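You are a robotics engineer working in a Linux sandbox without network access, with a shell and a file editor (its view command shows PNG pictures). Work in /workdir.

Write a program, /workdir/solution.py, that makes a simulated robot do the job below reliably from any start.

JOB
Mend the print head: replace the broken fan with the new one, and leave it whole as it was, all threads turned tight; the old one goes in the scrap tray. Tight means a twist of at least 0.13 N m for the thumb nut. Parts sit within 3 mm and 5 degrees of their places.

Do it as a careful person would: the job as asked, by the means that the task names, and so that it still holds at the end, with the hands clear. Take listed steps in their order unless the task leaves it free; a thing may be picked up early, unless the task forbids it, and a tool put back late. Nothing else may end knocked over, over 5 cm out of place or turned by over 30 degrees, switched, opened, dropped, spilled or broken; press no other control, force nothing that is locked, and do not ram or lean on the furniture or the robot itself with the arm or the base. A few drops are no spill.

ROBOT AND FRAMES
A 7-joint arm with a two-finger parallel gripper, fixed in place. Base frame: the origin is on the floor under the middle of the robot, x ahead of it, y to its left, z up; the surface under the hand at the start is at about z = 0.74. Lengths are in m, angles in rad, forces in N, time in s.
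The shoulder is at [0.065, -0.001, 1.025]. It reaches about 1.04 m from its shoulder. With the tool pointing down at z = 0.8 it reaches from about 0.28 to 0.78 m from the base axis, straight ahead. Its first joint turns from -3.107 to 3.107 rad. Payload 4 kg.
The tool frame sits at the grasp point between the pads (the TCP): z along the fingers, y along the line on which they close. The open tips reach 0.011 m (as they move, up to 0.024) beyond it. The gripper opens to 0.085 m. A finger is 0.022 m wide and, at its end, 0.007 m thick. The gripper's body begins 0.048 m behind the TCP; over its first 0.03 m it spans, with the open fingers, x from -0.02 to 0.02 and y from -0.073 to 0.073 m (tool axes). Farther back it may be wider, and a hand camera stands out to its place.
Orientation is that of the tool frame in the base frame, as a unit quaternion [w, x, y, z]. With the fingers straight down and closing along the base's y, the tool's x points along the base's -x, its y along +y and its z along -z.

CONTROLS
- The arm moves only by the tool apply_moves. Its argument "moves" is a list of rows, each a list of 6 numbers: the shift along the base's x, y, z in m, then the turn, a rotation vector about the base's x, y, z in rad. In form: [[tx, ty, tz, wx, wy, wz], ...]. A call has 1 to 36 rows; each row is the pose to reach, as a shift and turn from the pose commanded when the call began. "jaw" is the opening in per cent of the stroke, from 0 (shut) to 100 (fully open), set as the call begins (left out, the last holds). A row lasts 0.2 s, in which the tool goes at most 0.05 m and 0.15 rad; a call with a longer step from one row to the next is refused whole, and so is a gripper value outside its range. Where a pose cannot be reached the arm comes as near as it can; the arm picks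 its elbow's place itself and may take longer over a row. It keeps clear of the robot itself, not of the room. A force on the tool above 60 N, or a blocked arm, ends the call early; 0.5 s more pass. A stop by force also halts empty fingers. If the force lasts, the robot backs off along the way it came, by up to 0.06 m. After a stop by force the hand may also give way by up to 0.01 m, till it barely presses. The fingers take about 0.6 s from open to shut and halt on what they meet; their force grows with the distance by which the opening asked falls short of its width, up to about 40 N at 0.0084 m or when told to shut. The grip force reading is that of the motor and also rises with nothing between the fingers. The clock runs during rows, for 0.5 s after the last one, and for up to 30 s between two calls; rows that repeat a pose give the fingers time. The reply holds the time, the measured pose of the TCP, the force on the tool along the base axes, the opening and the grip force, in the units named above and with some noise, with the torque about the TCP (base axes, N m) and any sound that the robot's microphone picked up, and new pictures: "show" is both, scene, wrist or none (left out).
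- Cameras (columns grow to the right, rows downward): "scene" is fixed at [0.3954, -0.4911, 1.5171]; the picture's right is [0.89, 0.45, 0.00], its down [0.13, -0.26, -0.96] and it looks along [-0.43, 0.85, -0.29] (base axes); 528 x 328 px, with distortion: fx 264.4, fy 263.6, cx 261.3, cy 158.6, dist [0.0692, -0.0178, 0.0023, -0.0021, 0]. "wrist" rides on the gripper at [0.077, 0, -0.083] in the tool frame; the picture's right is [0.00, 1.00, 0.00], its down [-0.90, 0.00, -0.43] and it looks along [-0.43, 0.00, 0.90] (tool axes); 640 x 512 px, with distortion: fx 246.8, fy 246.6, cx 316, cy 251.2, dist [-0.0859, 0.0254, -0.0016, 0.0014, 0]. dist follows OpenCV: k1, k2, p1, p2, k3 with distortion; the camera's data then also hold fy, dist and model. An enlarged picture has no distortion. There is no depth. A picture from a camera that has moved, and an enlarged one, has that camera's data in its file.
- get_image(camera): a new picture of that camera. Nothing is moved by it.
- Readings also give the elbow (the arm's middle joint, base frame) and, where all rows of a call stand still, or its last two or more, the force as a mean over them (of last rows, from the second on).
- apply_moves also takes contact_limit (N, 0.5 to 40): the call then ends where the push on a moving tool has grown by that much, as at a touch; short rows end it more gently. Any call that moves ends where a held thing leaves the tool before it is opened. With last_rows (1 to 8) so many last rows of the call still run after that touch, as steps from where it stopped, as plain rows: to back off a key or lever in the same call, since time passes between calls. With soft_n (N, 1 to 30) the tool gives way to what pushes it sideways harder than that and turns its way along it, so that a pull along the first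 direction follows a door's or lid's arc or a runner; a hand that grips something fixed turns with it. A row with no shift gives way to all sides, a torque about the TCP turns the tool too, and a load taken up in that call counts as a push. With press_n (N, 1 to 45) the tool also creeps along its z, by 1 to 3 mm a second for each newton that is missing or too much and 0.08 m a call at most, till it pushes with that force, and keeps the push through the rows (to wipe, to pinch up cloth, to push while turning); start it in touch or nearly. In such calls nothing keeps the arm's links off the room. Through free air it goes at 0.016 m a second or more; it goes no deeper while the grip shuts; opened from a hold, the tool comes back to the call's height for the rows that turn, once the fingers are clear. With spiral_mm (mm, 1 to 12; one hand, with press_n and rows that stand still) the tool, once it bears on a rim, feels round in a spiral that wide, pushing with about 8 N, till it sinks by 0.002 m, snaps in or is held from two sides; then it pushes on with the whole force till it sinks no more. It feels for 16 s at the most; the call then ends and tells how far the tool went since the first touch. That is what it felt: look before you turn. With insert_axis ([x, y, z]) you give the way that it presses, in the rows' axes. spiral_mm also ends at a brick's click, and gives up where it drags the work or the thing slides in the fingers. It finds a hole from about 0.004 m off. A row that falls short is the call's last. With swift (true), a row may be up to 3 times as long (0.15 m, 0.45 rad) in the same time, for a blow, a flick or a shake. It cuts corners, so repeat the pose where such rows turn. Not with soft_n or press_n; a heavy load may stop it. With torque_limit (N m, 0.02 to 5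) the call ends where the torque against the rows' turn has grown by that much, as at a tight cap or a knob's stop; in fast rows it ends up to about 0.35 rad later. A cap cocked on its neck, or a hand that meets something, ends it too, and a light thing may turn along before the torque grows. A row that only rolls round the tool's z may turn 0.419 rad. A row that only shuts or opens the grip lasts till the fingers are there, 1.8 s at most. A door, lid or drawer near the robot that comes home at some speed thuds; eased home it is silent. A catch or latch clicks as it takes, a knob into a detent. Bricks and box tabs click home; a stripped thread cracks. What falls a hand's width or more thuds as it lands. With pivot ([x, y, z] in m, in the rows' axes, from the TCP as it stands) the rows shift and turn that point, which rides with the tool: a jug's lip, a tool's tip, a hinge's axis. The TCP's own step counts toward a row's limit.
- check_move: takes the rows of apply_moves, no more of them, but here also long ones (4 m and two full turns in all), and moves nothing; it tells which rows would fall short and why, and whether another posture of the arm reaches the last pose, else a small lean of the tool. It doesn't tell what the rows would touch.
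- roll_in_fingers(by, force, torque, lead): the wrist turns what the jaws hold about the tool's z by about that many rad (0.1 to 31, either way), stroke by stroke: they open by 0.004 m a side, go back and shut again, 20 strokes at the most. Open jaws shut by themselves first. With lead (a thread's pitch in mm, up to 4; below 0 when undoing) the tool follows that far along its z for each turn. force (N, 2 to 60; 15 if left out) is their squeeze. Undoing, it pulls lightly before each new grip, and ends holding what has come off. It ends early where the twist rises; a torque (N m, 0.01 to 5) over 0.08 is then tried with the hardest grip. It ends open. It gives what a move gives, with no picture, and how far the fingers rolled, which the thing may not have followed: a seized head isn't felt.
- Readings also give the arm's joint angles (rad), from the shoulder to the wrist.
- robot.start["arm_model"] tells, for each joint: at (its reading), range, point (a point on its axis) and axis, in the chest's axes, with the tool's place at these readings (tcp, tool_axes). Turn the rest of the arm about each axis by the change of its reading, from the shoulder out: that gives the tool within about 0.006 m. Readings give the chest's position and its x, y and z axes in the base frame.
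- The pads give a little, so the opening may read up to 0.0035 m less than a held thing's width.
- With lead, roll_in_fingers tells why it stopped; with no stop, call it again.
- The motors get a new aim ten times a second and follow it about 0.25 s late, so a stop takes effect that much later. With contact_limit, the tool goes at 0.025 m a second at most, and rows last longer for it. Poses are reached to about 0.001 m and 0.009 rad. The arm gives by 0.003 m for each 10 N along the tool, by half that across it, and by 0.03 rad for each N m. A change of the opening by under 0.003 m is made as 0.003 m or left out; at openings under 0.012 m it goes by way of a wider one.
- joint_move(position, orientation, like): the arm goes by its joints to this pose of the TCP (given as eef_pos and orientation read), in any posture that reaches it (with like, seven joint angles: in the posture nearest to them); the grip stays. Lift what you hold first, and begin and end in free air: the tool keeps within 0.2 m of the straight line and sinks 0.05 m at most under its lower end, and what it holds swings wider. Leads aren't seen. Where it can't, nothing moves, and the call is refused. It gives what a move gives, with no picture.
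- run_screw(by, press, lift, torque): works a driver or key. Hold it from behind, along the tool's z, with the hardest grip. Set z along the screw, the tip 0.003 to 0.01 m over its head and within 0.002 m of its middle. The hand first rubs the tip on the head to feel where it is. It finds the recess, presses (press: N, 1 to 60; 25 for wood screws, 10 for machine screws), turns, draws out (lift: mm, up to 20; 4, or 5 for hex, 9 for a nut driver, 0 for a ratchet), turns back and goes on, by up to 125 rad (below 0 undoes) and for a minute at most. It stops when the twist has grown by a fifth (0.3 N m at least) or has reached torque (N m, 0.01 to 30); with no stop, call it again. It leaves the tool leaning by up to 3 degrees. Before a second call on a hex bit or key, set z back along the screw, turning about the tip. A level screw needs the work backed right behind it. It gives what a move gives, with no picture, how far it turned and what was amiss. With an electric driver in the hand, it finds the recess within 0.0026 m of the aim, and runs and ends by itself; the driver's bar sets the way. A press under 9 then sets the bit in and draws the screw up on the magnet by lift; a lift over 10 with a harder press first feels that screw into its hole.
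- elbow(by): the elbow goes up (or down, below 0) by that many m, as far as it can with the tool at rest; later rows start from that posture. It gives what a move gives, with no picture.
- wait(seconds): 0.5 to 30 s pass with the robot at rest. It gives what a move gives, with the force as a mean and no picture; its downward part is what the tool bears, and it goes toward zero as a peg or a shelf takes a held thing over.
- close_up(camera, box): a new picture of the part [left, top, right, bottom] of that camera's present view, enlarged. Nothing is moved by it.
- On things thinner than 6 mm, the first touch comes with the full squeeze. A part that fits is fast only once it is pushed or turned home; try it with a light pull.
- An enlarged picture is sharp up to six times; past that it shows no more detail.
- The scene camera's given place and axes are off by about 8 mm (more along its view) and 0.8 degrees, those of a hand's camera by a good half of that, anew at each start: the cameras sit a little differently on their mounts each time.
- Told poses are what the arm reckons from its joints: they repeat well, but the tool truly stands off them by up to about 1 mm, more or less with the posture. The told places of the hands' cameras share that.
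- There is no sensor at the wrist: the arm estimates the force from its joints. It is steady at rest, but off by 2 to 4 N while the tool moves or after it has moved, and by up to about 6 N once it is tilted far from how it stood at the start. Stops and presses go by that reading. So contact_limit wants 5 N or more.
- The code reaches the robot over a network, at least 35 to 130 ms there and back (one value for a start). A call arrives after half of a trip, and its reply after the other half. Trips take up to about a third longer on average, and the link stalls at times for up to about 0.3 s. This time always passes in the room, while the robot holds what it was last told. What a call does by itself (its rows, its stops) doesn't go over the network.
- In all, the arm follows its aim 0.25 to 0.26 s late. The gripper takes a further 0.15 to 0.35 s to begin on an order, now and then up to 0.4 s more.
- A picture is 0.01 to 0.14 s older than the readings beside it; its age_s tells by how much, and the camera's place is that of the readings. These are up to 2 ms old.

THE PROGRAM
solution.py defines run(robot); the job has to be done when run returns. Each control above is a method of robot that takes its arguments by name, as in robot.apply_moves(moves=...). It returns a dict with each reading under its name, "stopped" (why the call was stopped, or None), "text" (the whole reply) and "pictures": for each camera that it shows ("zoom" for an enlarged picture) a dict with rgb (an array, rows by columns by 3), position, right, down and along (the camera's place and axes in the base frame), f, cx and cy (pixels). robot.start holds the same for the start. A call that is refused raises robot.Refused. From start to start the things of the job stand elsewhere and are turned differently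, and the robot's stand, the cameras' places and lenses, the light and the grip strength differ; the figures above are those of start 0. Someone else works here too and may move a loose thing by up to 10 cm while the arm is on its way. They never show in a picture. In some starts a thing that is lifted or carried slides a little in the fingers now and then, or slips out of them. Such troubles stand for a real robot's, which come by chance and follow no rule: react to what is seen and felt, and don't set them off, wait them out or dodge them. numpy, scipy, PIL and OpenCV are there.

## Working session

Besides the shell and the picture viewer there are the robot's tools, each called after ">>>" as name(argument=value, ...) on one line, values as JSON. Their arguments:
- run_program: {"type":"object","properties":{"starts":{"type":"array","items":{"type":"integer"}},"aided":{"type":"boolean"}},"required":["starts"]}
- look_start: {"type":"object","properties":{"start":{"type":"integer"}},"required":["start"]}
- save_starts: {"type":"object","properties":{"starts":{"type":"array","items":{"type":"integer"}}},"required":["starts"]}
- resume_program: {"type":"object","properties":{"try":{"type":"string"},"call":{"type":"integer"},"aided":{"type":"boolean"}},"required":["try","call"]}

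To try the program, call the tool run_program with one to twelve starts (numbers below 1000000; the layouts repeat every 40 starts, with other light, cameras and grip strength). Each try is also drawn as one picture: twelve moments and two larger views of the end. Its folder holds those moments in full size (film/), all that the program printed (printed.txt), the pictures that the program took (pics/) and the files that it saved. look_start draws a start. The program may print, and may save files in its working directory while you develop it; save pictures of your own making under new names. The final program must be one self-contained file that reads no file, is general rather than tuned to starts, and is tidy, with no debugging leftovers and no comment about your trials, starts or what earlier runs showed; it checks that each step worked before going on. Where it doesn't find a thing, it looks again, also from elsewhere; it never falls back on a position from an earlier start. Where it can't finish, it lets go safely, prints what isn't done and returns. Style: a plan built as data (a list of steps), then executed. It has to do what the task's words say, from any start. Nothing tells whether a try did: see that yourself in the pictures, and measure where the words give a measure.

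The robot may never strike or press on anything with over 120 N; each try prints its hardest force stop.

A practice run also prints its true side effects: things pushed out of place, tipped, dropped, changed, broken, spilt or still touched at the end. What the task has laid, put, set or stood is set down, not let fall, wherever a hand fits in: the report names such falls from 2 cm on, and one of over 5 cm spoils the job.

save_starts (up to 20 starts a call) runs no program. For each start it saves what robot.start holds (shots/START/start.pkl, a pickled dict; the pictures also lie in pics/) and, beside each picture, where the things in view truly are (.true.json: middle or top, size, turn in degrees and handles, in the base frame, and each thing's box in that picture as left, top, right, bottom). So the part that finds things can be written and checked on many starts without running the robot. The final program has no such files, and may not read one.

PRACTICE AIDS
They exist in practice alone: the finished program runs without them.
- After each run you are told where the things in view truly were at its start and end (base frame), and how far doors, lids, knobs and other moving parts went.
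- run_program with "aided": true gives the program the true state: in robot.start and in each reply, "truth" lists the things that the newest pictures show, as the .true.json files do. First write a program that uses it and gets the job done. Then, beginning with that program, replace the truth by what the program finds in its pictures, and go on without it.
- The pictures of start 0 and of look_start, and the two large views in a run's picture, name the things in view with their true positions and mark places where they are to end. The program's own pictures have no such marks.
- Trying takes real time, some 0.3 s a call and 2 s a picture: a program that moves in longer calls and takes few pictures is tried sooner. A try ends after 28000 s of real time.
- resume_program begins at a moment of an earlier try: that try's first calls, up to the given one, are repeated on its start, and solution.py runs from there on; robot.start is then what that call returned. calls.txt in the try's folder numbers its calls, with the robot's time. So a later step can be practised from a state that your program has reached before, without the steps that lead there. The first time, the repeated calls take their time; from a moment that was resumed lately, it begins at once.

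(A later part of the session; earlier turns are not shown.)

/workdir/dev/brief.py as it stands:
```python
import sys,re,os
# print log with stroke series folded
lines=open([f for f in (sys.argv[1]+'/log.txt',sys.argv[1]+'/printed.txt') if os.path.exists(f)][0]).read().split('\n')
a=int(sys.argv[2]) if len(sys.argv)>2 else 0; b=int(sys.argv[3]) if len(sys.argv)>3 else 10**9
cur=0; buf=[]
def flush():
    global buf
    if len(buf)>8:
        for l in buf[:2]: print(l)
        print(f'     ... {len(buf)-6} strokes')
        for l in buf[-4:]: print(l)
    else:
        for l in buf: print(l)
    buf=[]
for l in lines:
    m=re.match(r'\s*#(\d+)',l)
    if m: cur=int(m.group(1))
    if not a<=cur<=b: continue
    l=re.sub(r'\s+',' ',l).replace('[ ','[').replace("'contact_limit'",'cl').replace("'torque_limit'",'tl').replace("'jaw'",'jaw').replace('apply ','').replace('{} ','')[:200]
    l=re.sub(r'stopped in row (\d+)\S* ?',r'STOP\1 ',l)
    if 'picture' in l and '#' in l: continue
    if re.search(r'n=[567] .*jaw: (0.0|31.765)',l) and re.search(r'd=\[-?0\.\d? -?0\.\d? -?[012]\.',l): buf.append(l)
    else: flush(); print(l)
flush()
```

```bash
cd /workdir && python3 dev/brief.py runs/019_start2 218 252 | cut -c1-220; grep -n "spiral" runs/019_start2/log.txt | head -3 | cut -c1-400; echo; python3 dev/brief.py runs/019_start7 272 305; python3 dev/brief.py runs/019_start7 415 432
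```

```text
 #218 454s n=2 d=[0. 0. 0.] {jaw: 26.471} -> [1. -0.9 88.1] w=23.3 F=[-2.3, 0.3, 1.3] Tz=-0.05 j3=-0.1 j7=-0.9 
 #219 456s n=5 d=[-1. -0.6 48. ] -> [0.8 -1.8 136.3] w=23.3 F=[-1.3, -0.8, 0.0] Tz=-0.21 j3=-0.1 j7=-0.9 
 fit v036 GUARD share=0.91 [0.5 -0.2 58.9] yaw=0.0 tilt=2.2
== screw on the front thumb nut (t=456, call 220)
 grasp front nut w=19 yaw-easy=-1.31 pitch=-0.00 roll=-0.00 part tilt=0.00
 #221 458s n=6 d=[-75. 90.2 -62.2] {jaw: 32.235} -> [-117. 8.5 73.7] w=27.4 F=[-2.0, -0.8, 1.4] Tz=-0.04 j3=0.0 j7=-1.3 
 fit v037 NUT share=1.00 [-116.1 9. 0.2] yaw=-16.9 tilt=0.0
 grasp front nut w=19 yaw-easy=-1.30 pitch=0.00 roll=0.00 part tilt=0.00
 #223 460s n=3 d=[0.7 -0.4 -27.6] -> [-115.2 9.9 46.4] w=27.4 F=[-1.6, -1.1, 0.5] Tz=-0.13 j3=0.0 j7=-1.3 
 #224 461s n=2 d=[-1. -0.1 -0.2] -> [-116.3 8.7 46.3] w=27.4 F=[-0.2, -1.3, -1.1] Tz=-0.09 j3=0.0 j7=-1.3 
 #225 463s n=5 d=[-0. -0. -20.] {cl: 8} -> [-115.6 8.3 25.8] w=27.4 F=[-0.5, 0.3, 2.1] Tz=0.0 j3=0.0 j7=-1.3 
 #226 464s n=2 d=[0. 0. 0.] {jaw: 0.0} -> [-115.6 8.2 26. ] w=20.0 F=[-0.7, 0.1, 2.0] Tz=-0.02 j3=0.0 j7=-1.3 
 #227 466s n=4 d=[0. 0. 10.] {cl: 20} -> [-115.6 8.7 36.1] w=20.0 F=[-2.2, -1.1, -1.8] Tz=-0.11 j3=0.0 j7=-1.3 
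 #228 469s n=13 d=[48.6 -88.9 74.3] -> [-18.8 -20.2 110.3] w=20.0 F=[-0.5, 0.3, 1.5] Tz=-0.06 j3=-0.3 j7=-0.2 
 fit v038 NUT share=1.00 [-18.8 -19.7 84.1] yaw=45.0 tilt=0.9 in hand [-0.4 -0. -26.2] tilt=0.8 (was [0. -1. -25.8])
 #230 470s n=2 d=[-0.7 0.6 -7.5] -> [-20.2 -20.2 102.7] w=20.0 F=[-2.1, -1.3, 0.6] Tz=-0.04 j3=-0.3 j7=-0.2 
 #231 472s n=6 d=[0. 0. -12.7] {cl: 6} -> [-19.7 -19.9 93.2] w=20.0 F=[-2.5, -1.2, 1.5] Tz=-0.07 j3=-0.3 j7=-0.2 STOP6 the force on the tool changed by as much a 
 #232 473s n=2 d=[0. 0. 2.5] -> [-19.8 -19.9 95.8] w=20.0 F=[-1.7, 0.0, 0.4] Tz=-0.22 j3=-0.3 j7=-0.2 
 #233 474s n=1 d=[0. 0. -2.5] -> [-19.6 -19.6 93.1] w=19.6 F=[-1.8, -1.3, 2.6] Tz=-0.07 j3=-0.3 j7=-0.2 
 #234 482s n=3 d=[0. 0. 0.] {'press_n': 6, 'spiral_mm': 3} -> [-19. -20.2 93. ] w=19.6 F=[-2.7, -0.9, 1.3] Tz=-0.05 j3=-0.3 j7=-0.2 STOP3 it sank and bears again, or is held from t 
 #235 483s n=2 d=[0. 0. 2.5] -> [-18.8 -20.4 95.3] w=19.6 F=[-3.2, -2.2, -0.1] Tz=-0.15 j3=-0.3 j7=-0.2 
 #236 484s n=1 d=[0. 0. -2.5] -> [-19.1 -20.2 93.2] w=19.6 F=[-2.6, -1.6, 0.7] Tz=-0.14 j3=-0.3 j7=-0.2 
 #237 492s n=3 d=[0. 0. 0.] {'press_n': 6, 'spiral_mm': 3} -> [-19. -19.9 93.2] w=19.6 F=[-2.5, -0.5, 1.7] Tz=-0.11 j3=-0.3 j7=-0.2 STOP3 it sank and bears again, or is held from t 
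 #238 494s n=5 d=[0. 0. 12.] {cl: 12} -> [-18.8 -19.9 105.2] w=19.6 F=[-1.5, -0.7, -1.1] Tz=-0.17 j3=-0.3 j7=-0.2 
>> screw on the front thumb nut: the front nut does not catch the thread
 #239 495s n=3 d=[0.3 -0.1 20. ] -> [-19.1 -20.1 125.2] w=19.6 F=[-1.6, -0.1, -0.8] Tz=-0.18 j3=-0.3 j7=-0.2 
 #240 496s n=3 d=[-1. 0.5 -14.3] -> [-19.7 -20.2 110.7] w=19.6 F=[-1.4, -0.8, 1.4] Tz=0.03 j3=-0.3 j7=-0.2 
 fit v039 NUT share=1.00 [-19.4 -20.6 84.2] yaw=45.2 tilt=0.6 in hand [0.1 0.4 -26.5] tilt=1.1 (was [-0.4 -0. -26.2])
 #242 498s n=2 d=[0.2 0.9 -7.6] -> [-20.7 -19.7 103. ] w=19.6 F=[-2.4, -2.6, 0.2] Tz=0.11 j3=-0.3 j7=-0.2 
 #243 499s n=2 d=[0.2 -0. 0.1] -> [-20.6 -19.6 103.3] w=19.6 F=[-2.6, -2.6, 0.4] Tz=0.1 j3=-0.3 j7=-0.2 
 #244 501s n=6 d=[0. 0. -12.7] {cl: 6} -> [-19.5 -19.6 93.2] w=19.6 F=[-1.1, -0.4, 1.6] Tz=-0.01 j3=-0.3 j7=-0.2 STOP6 the force on the tool changed by as much a 
 #245 502s n=2 d=[0. 0. 2.5] -> [-19.5 -19.7 95.6] w=19.6 F=[-1.2, -0.5, -0.5] Tz=0.0 j3=-0.3 j7=-0.2 
 #246 503s n=1 d=[0. 0. -2.5] -> [-19.6 -19.4 93.1] w=19.6 F=[-1.1, -0.1, 0.7] Tz=0.02 j3=-0.3 j7=-0.2 
 #247 510s n=3 d=[0. 0. 0.] {'press_n': 6, 'spiral_mm': 3} -> [-19.1 -20.2 93.4] w=19.6 F=[-1.5, -0.3, 2.9] Tz=0.01 j3=-0.3 j7=-0.2 STOP3 it sank and bears again, or is held from t 
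 #248 511s n=2 d=[0. 0. 2.5] -> [-19.1 -20.4 95.3] w=19.6 F=[-1.6, 0.0, -0.1] Tz=-0.01 j3=-0.3 j7=-0.2 
 #249 512s n=1 d=[0. 0. -2.5] -> [-19.5 -20.2 93.1] w=19.6 F=[-0.9, 0.9, 2.0] Tz=0.04 j3=-0.3 j7=-0.2 
 #250 523s n=3 d=[0. 0. 0.] {'press_n': 6, 'spiral_mm': 3} -> [-20. -20.2 93. ] w=19.6 F=[-2.0, 0.0, 0.5] Tz=0.05 j3=-0.3 j7=-0.2 STOP3 it sank and bears again, or is held from t 
 #251 525s n=5 d=[0. 0. 12.] {cl: 12} -> [-20.1 -20.4 105.3] w=19.6 F=[-2.0, -0.4, -0.9] Tz=-0.07 j3=-0.3 j7=-0.2 
>> screw on the front thumb nut: the front nut does not catch the thread
 #252 526s n=3 d=[0.1 0. 20. ] -> [-19.8 -19.9 124.8] w=19.6 F=[-1.4, -1.6, -1.3] Tz=-0.18 j3=-0.3 j7=-0.2 
295:  #234 482s apply n=3 d=[0. 0. 0.] {'press_n': 6, 'spiral_mm': 3} -> [-19.  -20.2  93. ] w=19.6 F=[-2.7, -0.9, 1.3] Tz=-0.05 j3=-0.3 j7=-0.2 stopped in row 3: it sank and bears again, or is held from t 
298:  #237 492s apply n=3 d=[0. 0. 0.] {'press_n': 6, 'spiral_mm': 3} -> [-19.  -19.9  93.2] w=19.6 F=[-2.5, -0.5, 1.7] Tz=-0.11 j3=-0.3 j7=-0.2 stopped in row 3: it sank and bears again, or is held from t 
310:  #247 510s apply n=3 d=[0. 0. 0.] {'press_n': 6, 'spiral_mm': 3} -> [-19.1 -20.2  93.4] w=19.6 F=[-1.5, -0.3, 2.9] Tz=0.01 j3=-0.3 j7=-0.2 stopped in row 3: it sank and bears again, or is held from t 

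 #272 549s n=5 d=[0. 0. 12.] {cl: 12} -> [-19.8 -20.1 105.6] w=20.0 F=[-0.5, -0.7, -1.7] Tz=-0.09 j3=-0.2 j7=0.1 
>> screw on the front thumb nut: the front nut does not catch the thread
 #273 550s n=3 d=[0. 0.1 20. ] -> [-19.8 -20.2 125. ] w=20.0 F=[-0.3, -0.8, -1.4] Tz=0.14 j3=-0.2 j7=0.1 
 #274 552s n=3 d=[0.6 1. -14.4] -> [-20.6 -19.4 110.7] w=20.0 F=[-1.0, 0.3, -0.5] Tz=0.01 j3=-0.2 j7=0.1 
 fit v044 NUT share=1.00 [-20.3 -20.5 85. ] yaw=-2.1 tilt=1.0 in hand [0.2 0.4 -25.7] tilt=2.9 (was [0.2 0.1 -25.8])
 #276 553s n=2 d=[0.4 0.4 -8.2] -> [-20. -19.1 102.7] w=20.0 F=[0.0, -0.5, 1.6] Tz=-0.03 j3=-0.2 j7=0.1 
 #277 554s n=2 d=[0.1 0.3 -0.1] -> [-20.5 -18.4 102.1] w=20.0 F=[-0.6, -0.7, 1.7] Tz=-0.01 j3=-0.2 j7=0.1 
 #278 556s n=6 d=[0. 0. -12.7] {cl: 6} -> [-20.4 -17.7 95.5] w=20.0 F=[-1.3, -1.6, 2.3] Tz=0.03 j3=-0.2 j7=0.1 STOP6 the force on the tool changed by as much a 
 #279 557s n=2 d=[0. 0. 2.5] -> [-20.3 -17.5 97.5] w=20.0 F=[-0.9, -1.5, 1.1] Tz=-0.11 j3=-0.2 j7=0.1 
 #280 558s n=1 d=[0. 0. -2.5] -> [-20.3 -17.7 95.6] w=20.0 F=[-0.2, -1.7, 1.3] Tz=-0.04 j3=-0.2 j7=0.1 
 #281 565s n=3 d=[0. 0. 0.] {'press_n': 6, 'spiral_mm': 3} -> [-19.9 -19.2 92.6] w=19.7 F=[-0.1, -1.9, 1.1] Tz=0.0 j3=-0.2 j7=0.1 STOP3 it sank and bears again, or is held from t 
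 #282 566s n=2 d=[0. 0. 2.5] -> [-20.1 -19. 95.2] w=19.7 F=[-0.8, -2.2, -0.4] Tz=-0.04 j3=-0.2 j7=0.1 
 #283 567s n=1 d=[0. 0. -2.5] -> [-20.1 -19.2 92.6] w=19.7 F=[-1.3, -1.9, 0.4] Tz=-0.02 j3=-0.2 j7=0.1 
 #284 572s n=3 d=[0. 0. 0.] {'press_n': 6, 'spiral_mm': 3} -> [-19.9 -19.9 92.9] w=19.7 F=[0.5, -0.9, 0.5] Tz=-0.06 j3=-0.2 j7=0.1 STOP3 it sank and bears again, or is held from t 
 #285 573s n=5 d=[0. 0. 12.] {cl: 12} -> [-19.8 -20.1 105.3] w=19.7 F=[-0.4, -0.6, -0.9] Tz=0.01 j3=-0.2 j7=0.1 
>> screw on the front thumb nut: the front nut does not catch the thread
 #286 574s n=4 d=[0.3 0.3 20. ] -> [-19.7 -19.9 124.7] w=19.7 F=[-1.8, -0.8, -0.7] Tz=0.01 j3=-0.2 j7=0.1 
 #287 576s n=3 d=[0.4 1. -14.5] -> [-20.5 -18.9 110.7] w=19.7 F=[-0.4, -0.8, 0.3] Tz=-0.1 j3=-0.2 j7=0.1 
 fit v045 NUT share=1.00 [-20.3 -20.4 85.1] yaw=-3.1 tilt=0.3 in hand [0.1 0.3 -25.6] tilt=3.2 (was [0.2 0.4 -25.7])
 #289 577s n=2 d=[0.3 0. -8.2] -> [-20.5 -18.6 102.6] w=19.7 F=[-0.8, -0.7, 0.1] Tz=-0.1 j3=-0.2 j7=0.1 
 #290 579s n=6 d=[0. 0. -12.7] {cl: 6} -> [-19.9 -18.9 92.5] w=19.7 F=[-2.6, -2.0, 5.4] Tz=0.04 j3=-0.2 j7=0.1 
 #291 580s n=4 d=[0. 0. -5.] {cl: 6} -> [-19.9 -18.9 92.5] w=19.7 F=[-0.9, -0.6, 0.6] Tz=0.05 j3=-0.2 j7=0.1 STOP4 the force on the tool changed by as much a 
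 #292 581s n=2 d=[0. 0. 2.5] -> [-19.9 -18.9 92.5] w=19.7 F=[-0.2, 0.0, -3.7] Tz=0.05 j3=-0.2 j7=0.1 
 #293 582s n=1 d=[0. 0. -2.5] -> [-19.9 -18.9 92.5] w=19.7 F=[-0.9, -0.6, -2.1] Tz=0.02 j3=-0.2 j7=0.1 
 #294 583s n=2 d=[0. 0. 0.] {jaw: 32.588} -> [-19.8 -18.8 92.7] w=28.4 F=[-0.2, -0.5, 0.0] Tz=-0.03 j3=-0.2 j7=0.1 
 #295 585s n=5 d=[2. 1.8 47.9] -> [-19.7 -16.4 140.1] w=28.4 F=[-0.4, -1.1, 0.3] Tz=-0.07 j3=-0.2 j7=0.2 
 #296 586s n=2 d=[-2.9 -2.3 1.6] {jaw: 32.235} -> [-20.1 -19.9 141.7] w=28.4 F=[-0.8, -0.6, 0.7] Tz=0.01 j3=-0.2 j7=0.1 
 fit v046 NUT share=1.00 [-19.7 -19.9 67.4] yaw=0.1 tilt=0.4
 #298 587s n=2 d=[-0. -0. -18.5] {jaw: 32.235} -> [-20.1 -20.1 123.4] w=28.4 F=[-1.6, -1.9, -0.4] Tz=-0.05 j3=-0.2 j7=0.1 
 #299 588s n=2 d=[0. 0. -10.] -> [-20.5 -19.4 113.4] w=28.4 F=[-1.9, -1.4, 0.5] Tz=-0.05 j3=-0.2 j7=0.1 
 #300 589s n=2 d=[-0.1 -0.2 -0. ] -> [-20. -19.6 113.4] w=28.4 F=[-1.7, -0.6, 0.4] Tz=0.03 j3=-0.2 j7=0.1 
 #301 590s n=2 d=[-0.1 -0.1 -0. ] -> [-20. -19.6 113.2] w=28.4 F=[-1.6, -0.6, 0.6] Tz=0.02 j3=-0.2 j7=0.1 
 #302 591s n=2 d=[-0.1 -0.1 0. ] -> [-20. -19.6 113.2] w=28.4 F=[-1.7, -0.6, 0.6] Tz=0.02 j3=-0.2 j7=0.1 
 #303 593s n=6 d=[0. 0. -20.] {cl: 8} -> [-19.9 -20.1 92.8] w=28.4 F=[-0.9, -0.1, 0.7] Tz=-0.02 j3=-0.2 j7=0.1 
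 #304 595s n=5 d=[0.1 -0.1 -0.2] {jaw: 0.0} -> [-19.1 -20.9 93.3] w=19.7 F=[-0.3, -2.2, 0.7] Tz=-0.03 j3=0.9 j7=-1.0 
 #305 598s n=5 d=[-0.2 -0. 0. ] {jaw: 32.235} -> [-21. -19.9 93.9] w=27.3 F=[-0.7, 0.5, 0.7] Tz=-0.07 j3=-0.2 j7=0.1 
 #415 837s n=5 d=[0. 0. 48.] -> [20.3 19.7 137.4] w=28.1 F=[0.3, 0.1, -0.2] Tz=-0.07 j3=-0.2 j7=0.2 
 #416 838s n=2 d=[-0. 0.2 0.1] {jaw: 32.235} -> [20.3 19.7 137.1] w=28.1 F=[0.3, 0.1, -0.2] Tz=-0.07 j3=-0.2 j7=0.2 
 fit v051 NUT share=0.74 [20.3 20. 63.3] yaw=0.0 tilt=0.3
== tighten the front thumb nut (t=838, call 417)
 #418 840s n=4 d=[-56.4 -0.2 0.4] {jaw: 32.235} -> [-20.1 -19.9 137.8] w=28.1 F=[0.1, 1.8, -0.8] Tz=0.02 j3=-0.2 j7=0.1 
 fit v052 NUT share=0.94 [-19.6 -20. 64.3] yaw=-0.0 tilt=0.4
 #420 841s n=2 d=[-0.1 0.1 -17.6] {jaw: 32.235} -> [-20.9 -19.7 120.3] w=28.1 F=[-0.2, -0.6, 0.5] Tz=-0.07 j3=-0.2 j7=0.1 
 #421 842s n=2 d=[0.1 -0.3 -10. ] -> [-19.2 -20.1 110.5] w=28.1 F=[-0.4, -0.5, -0.2] Tz=0.01 j3=-0.2 j7=0.1 
 #422 843s n=2 d=[-0.2 0.3 -0.1] -> [-19.8 -19.4 110. ] w=28.1 F=[-0.8, -1.1, -0.3] Tz=0.08 j3=-0.2 j7=0.1 
 #423 844s n=2 d=[-0.3 -0.1 0.1] -> [-20.8 -19.9 110.3] w=28.1 F=[-1.0, -1.1, -0.5] Tz=0.18 j3=-0.2 j7=0.1 
 #424 845s n=2 d=[0.1 -0.2 -0. ] -> [-20.7 -19.9 110.2] w=28.1 F=[-1.0, -1.1, -0.5] Tz=0.18 j3=-0.2 j7=0.1 
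 #425 846s n=6 d=[0. 0. -20.] {cl: 8} -> [-19.9 -19.3 99.8] w=28.1 F=[1.1, -0.9, 0.6] Tz=-0.06 j3=-0.2 j7=0.1 STOP6 the force on the tool changed by as much a 
>> tighten the front thumb nut: the fingers met something on the way to the front nut
 #426 848s n=3 d=[-0.1 -0. 20. ] -> [-19.5 -18.9 120.3] w=28.1 F=[0.5, -0.3, 0.4] Tz=-0.07 j3=-0.2 j7=0.1 
 #427 849s n=2 d=[-0.2 -0.6 18.4] {jaw: 32.235} -> [-19.5 -19.9 138.4] w=28.1 F=[-0.8, -0.8, 0.8] Tz=0.02 j3=-0.2 j7=0.1 
 fit v053 NUT share=0.97 [-19.8 -20. 64. ] yaw=0.0 tilt=0.3
 #429 850s n=2 d=[-0.4 0.3 -18.4] {jaw: 32.235} -> [-20. -19.8 120.1] w=28.1 F=[-0.9, -0.8, 0.7] Tz=-0.14 j3=-0.2 j7=0.1 
 #430 851s n=2 d=[-0.1 -0. -10.1] -> [-20.2 -19.4 110.1] w=28.1 F=[-0.8, 0.5, -0.1] Tz=-0.01 j3=-0.2 j7=0.1 
 #431 852s n=2 d=[-0.1 -0.2 -0.1] -> [-19.9 -19.4 110.2] w=28.1 F=[-0.1, 0.1, -0.9] Tz=-0.09 j3=-0.2 j7=0.1 
 #432 853s n=2 d=[-0.2 -0.1 -0.1] -> [-19.6 -20.3 110. ] w=28.1 F=[-0.2, 0.1, -1.4] Tz=-0.07 j3=-0.2 j7=0.1 
```

```bash
cd /workdir && python3 dev/brief.py runs/019_start33 176 222 | cut -c1-200; echo; python3 dev/brief.py runs/019_start21 182 232 | cut -c1-180
```

```text
 #176 376s n=2 d=[0.2 -0.2 -0.1] -> [-0.7 -0. 87.3] w=58.4 F=[2.0, -0.4, -0.5] Tz=0.11 j3=-0.3 j7=-0.2 
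 #177 377s n=2 d=[0.2 -0.2 -0.1] -> [0.5 -0.4 86.4] w=58.4 F=[2.3, 0.9, 0.3] Tz=0.03 j3=-0.3 j7=-0.2 
 #178 379s n=6 d=[0. 0. -20.] {cl: 8} -> [0.6 -0.6 66.9] w=58.4 F=[0.8, -1.1, -0.3] Tz=0.11 j3=-0.3 j7=-0.2 
 #179 381s n=2 d=[0. 0. 0.] {jaw: 0.0} -> [-0.2 0.3 67.6] w=49.9 F=[1.1, -0.1, 2.3] Tz=0.08 j3=-0.3 j7=-0.2 
 #180 384s n=11 d=[0. 0. 36.4] {cl: 20} -> [0.5 -0.4 103.6] w=49.9 F=[0.9, 0.1, -1.9] Tz=0.01 j3=-0.3 j7=-0.2 
 putting broken fan at [-431.3 90.3 4.2] yaw-easy=0.30 pitch=0.40 part tilt=0.40
 #181 389s n=21 d=[-242.7 362.2 6.4] -> [-426.7 86. 109.1] w=49.9 F=[0.7, -0.5, -0.9] Tz=0.11 j3=-0.6 j7=0.1 
 fit v027 TRAY share=0.93 [-429.2 93.1 0.4] yaw=-179.9 tilt=0.0
 fit v028 OLD_FAN share=0.99 [-432.5 92.1 87.3] yaw=51.7 tilt=23.0 in hand [1.1 1.2 -23.3] tilt=0.7 (was [0.5 0.3 -23.3])
 putting broken fan at [-429.2 93.1 4.4] yaw-easy=0.30 pitch=0.40 part tilt=0.39
 #184 390s n=4 d=[2.5 1. -54.5] -> [-425.7 88.6 54.4] w=49.9 F=[1.9, -1.0, -0.3] Tz=0.3 j3=-0.5 j7=0.1 
 #185 393s n=10 d=[0. 0. -24.] {cl: 6} -> [-426.5 89.1 35.8] w=49.9 F=[0.0, -1.9, 4.3] Tz=0.13 j3=-0.5 j7=0.1 
 #186 394s n=4 d=[0. 0. -5.] {cl: 6} -> [-426.9 90.1 35.7] w=49.9 F=[-0.1, -2.7, 9.0] Tz=0.24 j3=-0.5 j7=0.1 
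>> put the broken fan in the scrap tray: the arm fell short
 #187 396s n=3 d=[0.8 -7.8 18.4] -> [-419.5 83.6 43.9] w=49.9 F=[2.0, -0.1, 0.5] Tz=0.17 j3=-0.5 j7=0.1 
 putting broken fan at [-429.2 93.1 4.4] yaw-easy=0.30 pitch=0.40 part tilt=0.39
 #188 397s n=4 d=[-0.8 8.2 66. ] -> [-426.2 88.4 110.3] w=49.9 F=[1.3, -1.4, -1.5] Tz=0.16 j3=-0.6 j7=0.1 
 fit v029 TRAY share=0.95 [-429.2 93.3 0.5] yaw=-179.9 tilt=0.1
 fit v030 OLD_FAN share=1.00 [-431.7 94.4 88. ] yaw=52.1 tilt=22.0 in hand [1.2 1.3 -23.7] tilt=0.9 (was [1.1 1.2 -23.3])
 putting broken fan at [-429.2 93.3 4.5] yaw-easy=0.30 pitch=0.40 part tilt=0.39
 #191 399s n=4 d=[0.2 0.1 -54.7] -> [-426.2 89.2 55.7] w=49.9 F=[1.2, 1.7, -1.5] Tz=0.17 j3=-0.6 j7=0.1 
 #192 401s n=10 d=[0. 0. -24.] {cl: 6} -> [-425.7 89.5 35.7] w=49.9 F=[2.6, -0.6, 0.2] Tz=0.3 j3=-0.6 j7=0.1 STOP10 the force on the tool changed by as much 
 #193 403s n=2 d=[0. 0. 0.] {jaw: 68.235} -> [-425.7 89.5 35.7] w=58.9 F=[2.6, -0.5, -0.1] Tz=0.31 j3=-0.6 j7=0.1 
 #194 404s n=5 d=[2.3 -18.4 44.3] -> [-410.7 78.3 80. ] w=58.9 F=[0.9, 0.5, -2.9] Tz=0.1 j3=-0.6 j7=0.1 
 #195 406s n=5 d=[-6. 4.2 28.8] {jaw: 100.0} -> [-418.9 76.4 108.1] w=85.1 F=[1.0, 0.9, 0.4] Tz=0.12 j3=-0.4 j7=-0.1 
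 fit v031 TRAY share=0.97 [-429.1 92.8 1.2] yaw=-180.0 tilt=0.1
 fit v032 OLD_FAN share=1.00 [-430.4 94.7 4.3] yaw=53.1 tilt=0.1
== put the new fan on the studs (t=406, call 197)
 grasp new fan w=50 yaw-easy=0.10 pitch=0.00 roll=-0.00 part tilt=0.00
 #198 409s n=12 d=[159.9 -208.5 -37.5] {jaw: 68.235} -> [-158. 40.7 71.6] w=58.4 F=[0.0, -0.5, -0.5] Tz=0.01 j3=-0.4 j7=-0.1 
 fit v033 NEW_FAN share=1.00 [-157.5 42.5 0.1] yaw=111.3 tilt=0.0
 grasp new fan w=50 yaw-easy=0.10 pitch=0.00 roll=-0.00 part tilt=0.00
 #200 411s n=3 d=[0.8 1. -28.5] -> [-158.2 42.3 42.9] w=58.4 F=[2.2, 0.1, -1.1] Tz=0.11 j3=-0.4 j7=-0.1 
 #201 412s n=6 d=[-0. 0. -20.] {cl: 8} -> [-158.5 42. 22.9] w=58.4 F=[0.9, 0.0, 0.5] Tz=0.2 j3=-0.4 j7=-0.2 
 #202 414s n=2 d=[0. 0. 0.] {jaw: 0.0} -> [-158.5 41.9 23. ] w=49.9 F=[0.9, 0.0, 0.5] Tz=0.2 j3=-0.4 j7=-0.2 
 #203 415s n=4 d=[0. 0. 10.] {cl: 20} -> [-158. 42.3 33.2] w=49.9 F=[1.0, -1.0, -1.9] Tz=-0.04 j3=-0.4 j7=-0.1 
 #204 418s n=9 d=[81.8 -140.7 74.8] -> [-0.7 -0.8 108.2] w=49.9 F=[0.7, 1.1, -0.5] Tz=0.01 j3=-0.4 j7=-0.2 
 fit v034 NEW_FAN share=0.95 [-0.5 -0.7 85.2] yaw=90.0 tilt=0.4 in hand [-0.1 0.2 -23. ] tilt=0.5 (was [-0.2 1.1 -22.9])
 #206 419s n=2 d=[0.6 -0.4 -8.1] -> [-1.2 -0.6 98.8] w=49.9 F=[0.2, 0.4, 0.6] Tz=0.22 j3=-0.3 j7=-0.2 
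 #207 420s n=2 d=[0.7 -0.4 0.7] -> [0.3 -0.3 100.3] w=49.9 F=[-0.3, 0.0, 0.1] Tz=0.13 j3=-0.3 j7=-0.2 
 #208 421s n=2 d=[-0.2 0.1 -0.2] -> [0.5 -0.2 100.3] w=49.9 F=[-0.6, 0.1, -0.6] Tz=0.05 j3=-0.4 j7=-0.2 
 #209 422s n=2 d=[-0.2 0.2 -0.2] -> [0.3 -0.2 100.2] w=49.9 F=[-0.6, 0.0, -0.6] Tz=0.05 j3=-0.4 j7=-0.2 
 #210 425s n=14 d=[0. 0. -36.7] {cl: 6} -> [-0.9 0. 74.1] w=49.9 F=[0.0, -1.1, 1.1] Tz=0.22 j3=-0.3 j7=-0.2 STOP12 the force on the tool changed by as much 
 #211 442s n=3 d=[0. 0. 0.] {'press_n': 6, 'spiral_mm': 3} -> [-0.7 -0.2 73.6] w=49.9 F=[1.4, -0.7, 2.7] Tz=0.01 j3=-0.3 j7=-0.2 
 #212 443s n=5 d=[0. 0. -10.6] {cl: 6} -> [-0.6 -0.1 73.6] w=49.9 F=[1.4, 0.3, -0.3] Tz=0.01 j3=-0.3 j7=-0.2 STOP3 the force on the tool changed by as much a 
 #213 445s n=9 d=[0. 0. 28.1] {cl: 20} -> [-1.6 -0.7 101.6] w=49.9 F=[1.1, 1.3, -1.6] Tz=-0.06 j3=-0.3 j7=-0.2 
>> put the new fan on the studs: the new fan does not go on the studs
 #214 447s n=4 d=[0.1 0.1 20. ] -> [-1.4 -0.6 121.5] w=49.9 F=[1.0, 0.2, -2.0] Tz=-0.18 j3=-0.3 j7=-0.2 
 #215 448s n=2 d=[0. -0.5 -14. ] -> [-0.8 -0.9 107.5] w=49.9 F=[0.3, -1.0, -0.2] Tz=0.2 j3=-0.3 j7=-0.2 
 fit v035 NEW_FAN share=0.98 [-0.2 -0.9 78.3] yaw=90.3 tilt=0.7 in hand [0.1 0.4 -29.2] tilt=0.4 (was [-0.1 0.2 -23. ])
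 #217 449s n=2 d=[0.6 0.6 -1.7] -> [-1.6 0.2 105.5] w=49.9 F=[0.6, -0.1, 0.3] Tz=0.05 j3=-0.3 j7=-0.2 
 #218 450s n=2 d=[0.3 -0.3 0.2] -> [-0.5 -0.2 105.5] w=49.9 F=[0.4, -1.6, 0.5] Tz=0.13 j3=-0.3 j7=-0.2 
 #219 451s n=2 d=[0.1 0.1 0.2] -> [-0.5 -0.2 105.4] w=49.9 F=[0.4, -1.5, 0.5] Tz=0.13 j3=-0.3 j7=-0.2 
 #220 452s n=2 d=[0.1 0.1 0.2] -> [-0.7 0.1 105.7] w=49.9 F=[0.9, -0.2, -1.2] Tz=0.15 j3=-0.3 j7=-0.2 
 #221 455s n=14 d=[0. 0. -36.7] {cl: 6} -> [-0.4 0.7 73.5] w=49.9 F=[1.8, 0.2, 1.6] Tz=0.22 j3=-0.3 j7=-0.2 STOP14 the force on the tool changed by as much 
 #222 456s n=2 d=[0. 0. 0.] {jaw: 68.235} -> [-0.4 0.8 73.5] w=58.9 F=[1.9, 0.4, 1.2] Tz=0.22 j3=-0.3 j7=-0.2 

 #182 397s n=3 d=[0.2 0.8 -48. ] -> [-203.3 -8.5 53.7] w=49.9 F=[0.4, -0.5, 0.5] Tz=-0.06 j3=-0.6 j7=1.0 
 #183 400s n=10 d=[0. 0. -24.] {cl: 6} -> [-203.4 -7.9 33.8] w=49.9 F=[0.9, -0.7, 5.2] Tz=0.05 j3=-0.5 j7=1.0 
 #184 401s n=4 d=[0. 0. -5.] {cl: 6} -> [-203.3 -7.9 33.7] w=49.9 F=[-0.9, -0.5, 1.1] Tz=0.01 j3=-0.5 j7=1.0 STOP4 the force on the tool changed by as much a 
 #185 402s n=2 d=[0. 0. 0.] {jaw: 68.235} -> [-203.3 -7.9 33.7] w=58.8 F=[-0.9, -0.4, 0.2] Tz=0.02 j3=-0.5 j7=1.0 
 #186 404s n=5 d=[-0.3 0.2 48. ] -> [-203.6 -7.8 81.7] w=58.8 F=[1.4, 0.5, 0.3] Tz=-0.08 j3=-0.5 j7=1.0 
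 #187 407s n=13 d=[1.1 -0.1 28.8] {jaw: 100.0} -> [-203.6 -7.4 109.9] w=85.3 F=[0.7, -0.9, 0.3] Tz=-0.03 j3=-0.3 j7=-0.1 
 fit v029 TRAY share=0.99 [-202.3 -7. 0.9] yaw=121.0 tilt=0.1
 fit v030 OLD_FAN share=1.00 [-202.7 -7. 4.6] yaw=86.0 tilt=0.0
== put the new fan on the studs (t=407, call 189)
 grasp new fan w=50 yaw-easy=0.70 pitch=0.50 roll=0.00 part tilt=0.00
 #190 410s n=9 d=[-34.9 167.6 -43.9] {jaw: 68.235} -> [-345.3 87.8 66. ] w=58.5 F=[0.7, -2.2, 1.2] Tz=-0.16 j3=-0.7 j7=0.8 
 fit v031 NEW_FAN share=1.00 [-372.4 104.2 0.6] yaw=63.1 tilt=0.0
 grasp new fan w=50 yaw-easy=0.70 pitch=0.50 roll=0.00 part tilt=0.00
 #192 412s n=3 d=[-2.7 14.5 -24. ] -> [-357.4 96.7 41.7] w=58.5 F=[0.6, -0.9, 0.1] Tz=0.03 j3=-0.7 j7=0.8 
 #193 412s n=2 d=[-0.2 -0.1 0.2] -> [-357.6 96.6 43. ] w=58.5 F=[0.3, -1.3, 1.8] Tz=-0.17 j3=-0.7 j7=0.8 
 #194 414s n=6 d=[-3.1 9.1 -17.6] {cl: 8} -> [-366.3 100.1 24.8] w=58.5 F=[1.7, -1.3, 1.6] Tz=0.11 j3=-0.7 j7=0.8 
 #195 416s n=2 d=[0. 0. 0.] {jaw: 0.0} -> [-366.3 100.1 25.3] w=49.9 F=[1.5, -0.8, 1.5] Tz=0.07 j3=-0.7 j7=0.8 
 #196 418s n=4 d=[0. 0. 10.] {cl: 20} -> [-366.1 100.7 35.7] w=49.9 F=[0.7, -1.4, 1.5] Tz=-0.2 j3=-0.7 j7=0.8 
 putting new fan at [100. -112. -0.] yaw-easy=-1.84 pitch=0.49 part tilt=0.00
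 #197 423s n=23 d=[91.1 -235.6 28.7] -> [-137. -3.7 64. ] w=49.9 F=[-0.5, 1.0, 0.4] Tz=-0.11 j3=0.4 j7=-0.9 
 #198 428s n=23 d=[91.1 -235.6 16.1] -> [94.2 -107.8 80. ] w=49.9 F=[1.5, 0.1, -0.2] Tz=-0.25 j3=0.8 j7=-1.8 
 fit v033 NEW_FAN share=0.80 [100.1 -111. 52.8] yaw=-120.1 tilt=2.1 in hand [7. -0.2 -27.1] tilt=26.2 (was [5.3 0.8 -25.2])
 putting new fan at [100. -112. -0.] yaw-easy=-1.54 pitch=0.46 part tilt=0.01
 #201 431s n=6 d=[-2.1 -2.5 -32.3] -> [94.3 -111.4 47.1] w=49.9 F=[0.8, 1.2, -0.5] Tz=0.04 j3=0.7 j7=-1.6 
 #202 433s n=10 d=[0. 0. -24.] {cl: 6} -> [95. -110.6 28.4] w=49.9 F=[2.3, 0.3, 1.6] Tz=0.06 j3=0.7 j7=-1.6 STOP9 the force on the tool changed by as much a 
 #203 434s n=2 d=[0. 0. 0.] {jaw: 68.235} -> [95. -110.6 28.4] w=58.8 F=[2.5, 0.2, 1.0] Tz=0.05 j3=0.7 j7=-1.6 
 #204 436s n=5 d=[-11.2 18.1 43. ] -> [73.9 -105.9 71.9] w=58.8 F=[0.4, -1.0, -0.7] Tz=-0.23 j3=0.7 j7=-1.6 
 fit v034 NEW_FAN share=1.00 [101. -111.6 0.7] yaw=-103.2 tilt=0.0
 grasp new fan w=50 yaw-easy=1.61 pitch=0.00 roll=-0.00 part tilt=0.00
 #206 440s n=14 d=[8. -12.5 -0.1] {jaw: 68.235} -> [88.3 -109.1 70.8] w=58.8 F=[0.1, -1.8, 1.2] Tz=-0.05 j3=-0.2 j7=0.1 
 #207 443s n=13 d=[6.9 -10.7 -0.1] {jaw: 68.235} -> [100. -112.6 70.3] w=58.8 F=[0.3, -1.4, -0.5] Tz=0.03 j3=-0.5 j7=1.3 
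 fit v035 NEW_FAN share=1.00 [101.3 -110.7 0.6] yaw=-103.1 tilt=0.1
 grasp new fan w=50 yaw-easy=1.61 pitch=-0.00 roll=-0.00 part tilt=0.00
 #209 444s n=3 d=[1.8 0.4 -27.3] -> [101.3 -111. 43.3] w=58.8 F=[1.7, -0.7, 0.8] Tz=-0.01 j3=-0.5 j7=1.2 
 #210 446s n=5 d=[0. -0. -20.] {cl: 8} -> [101.7 -110.9 23.5] w=58.8 F=[1.5, -1.8, 1.3] Tz=0.07 j3=-0.5 j7=1.2 
 #211 448s n=2 d=[0. 0. 0.] {jaw: 0.0} -> [101.8 -110.7 23.9] w=49.9 F=[1.1, -2.7, 1.8] Tz=0.06 j3=-0.5 j7=1.2 
 #212 449s n=4 d=[0. 0. 10.] {cl: 20} -> [102. -110.9 33.8] w=49.9 F=[0.2, -0.7, 0.5] Tz=-0.14 j3=-0.5 j7=1.2 
 #213 453s n=16 d=[5.4 149.7 74.7] -> [0.5 0.1 108.6] w=49.9 F=[1.2, -2.5, 0.1] Tz=0.02 j3=-0.2 j7=-0.0 
 fit v036 NEW_FAN share=0.94 [0.4 1.1 84.4] yaw=179.9 tilt=0.3 in hand [-1.2 -0.1 -24.2] tilt=0.1 (was [-0.5 -0.2 -23.3])
 #215 454s n=2 d=[-0.9 -0.5 -7.4] -> [0.5 -0.5 100.8] w=49.9 F=[-1.2, -0.8, 0.0] Tz=0.0 j3=-0.2 j7=-0.0 
 #216 456s n=2 d=[-0.3 -0. 0. ] -> [0.4 -0.5 101. ] w=49.9 F=[-1.2, -0.8, 0.0] Tz=0.0 j3=-0.2 j7=-0.0 
 #217 456s n=2 d=[-0.3 -0.1 -0.1] -> [-0.2 -1.7 101.1] w=49.9 F=[0.1, -0.5, 0.7] Tz=-0.04 j3=-0.2 j7=-0.0 
 #218 458s n=2 d=[0.2 0.1 -0.1] -> [-0.2 -1.7 100.8] w=49.9 F=[-1.2, -2.8, 1.7] Tz=0.04 j3=-0.2 j7=-0.0 
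 #219 461s n=14 d=[0. 0. -36.7] {cl: 6} -> [-0.2 -0.6 68. ] w=49.9 F=[-1.3, -2.0, 7.1] Tz=0.16 j3=-0.2 j7=-0.0 
 #220 462s n=4 d=[0. 0. -5.] {cl: 6} -> [-0.1 -0.6 68. ] w=49.9 F=[0.0, -1.1, 1.5] Tz=0.15 j3=-0.2 j7=-0.0 STOP4 the force on the tool changed by as much a 
 #221 464s n=2 d=[0. 0. 0.] {jaw: 68.235} -> [-0.2 -0.7 67.9] w=58.8 F=[0.0, -1.0, 1.3] Tz=0.15 j3=-0.2 j7=-0.0 
 #222 465s n=5 d=[-0. 0.1 48. ] -> [0.2 -0.2 116.1] w=58.8 F=[0.5, -2.6, 0.3] Tz=-0.13 j3=-0.2 j7=-0.0 
 fit v037 NEW_FAN share=0.95 [0.2 0.9 44.3] yaw=-179.6 tilt=0.1
== put the fan guard back (t=465, call 223)
 grasp guard w=14 yaw-easy=-1.30 pitch=-0.00 roll=0.00 part tilt=0.00
 #224 470s n=18 d=[-318.8 229.8 -38.7] {jaw: 26.471} -> [-388.8 -60.3 76.7] w=22.9 F=[-0.2, -0.3, 1.3] Tz=-0.13 j3=0.0 j7=-1.3 
 fit v038 GUARD share=0.92 [-388.4 -60. 0.7] yaw=0.4 tilt=0.1
 grasp guard w=14 yaw-easy=-1.30 pitch=-0.00 roll=0.00 part tilt=0.00
 #226 471s n=3 d=[0.4 -0. -27.3] -> [-388.2 -60. 49.9] w=22.9 F=[0.8, -1.9, 0.7] Tz=-0.12 j3=0.0 j7=-1.3 
 #227 473s n=5 d=[-0. -0. -20.] {cl: 8} -> [-388.2 -59.8 29.8] w=22.9 F=[0.5, -0.2, 2.0] Tz=-0.06 j3=0.0 j7=-1.3 
 #228 474s n=2 d=[0. 0. 0.] {jaw: 0.0} -> [-388.2 -59.8 30.2] w=14.3 F=[0.6, -0.2, 2.4] Tz=-0.04 j3=0.0 j7=-1.3 
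 #229 476s n=4 d=[0. 0. 10.] {cl: 20} -> [-388.1 -59.3 40.1] w=14.3 F=[-0.4, -2.5, -0.6] Tz=-0.25 j3=0.0 j7=-1.3 
 #230 480s n=19 d=[319.2 -229.5 74.5] -> [0.1 0.8 114.2] w=14.3 F=[0.3, -0.7, 0.8] Tz=-0.08 j3=-0.0 j7=-0.7 
 fit v039 GUARD share=0.78 [-0.9 1.1 85.4] yaw=0.8 tilt=1.1 in hand [0.4 -1. -28.8] tilt=1.3 (was [0.2 -0. -29.6])
 #232 481s n=2 d=[0.5 -1.5 -8.8] -> [2. -0.1 105.6] w=14.3 F=[-0.1, -1.0, 1.1] Tz=-0.04 j3=-0.0 j7=-0.7 
```

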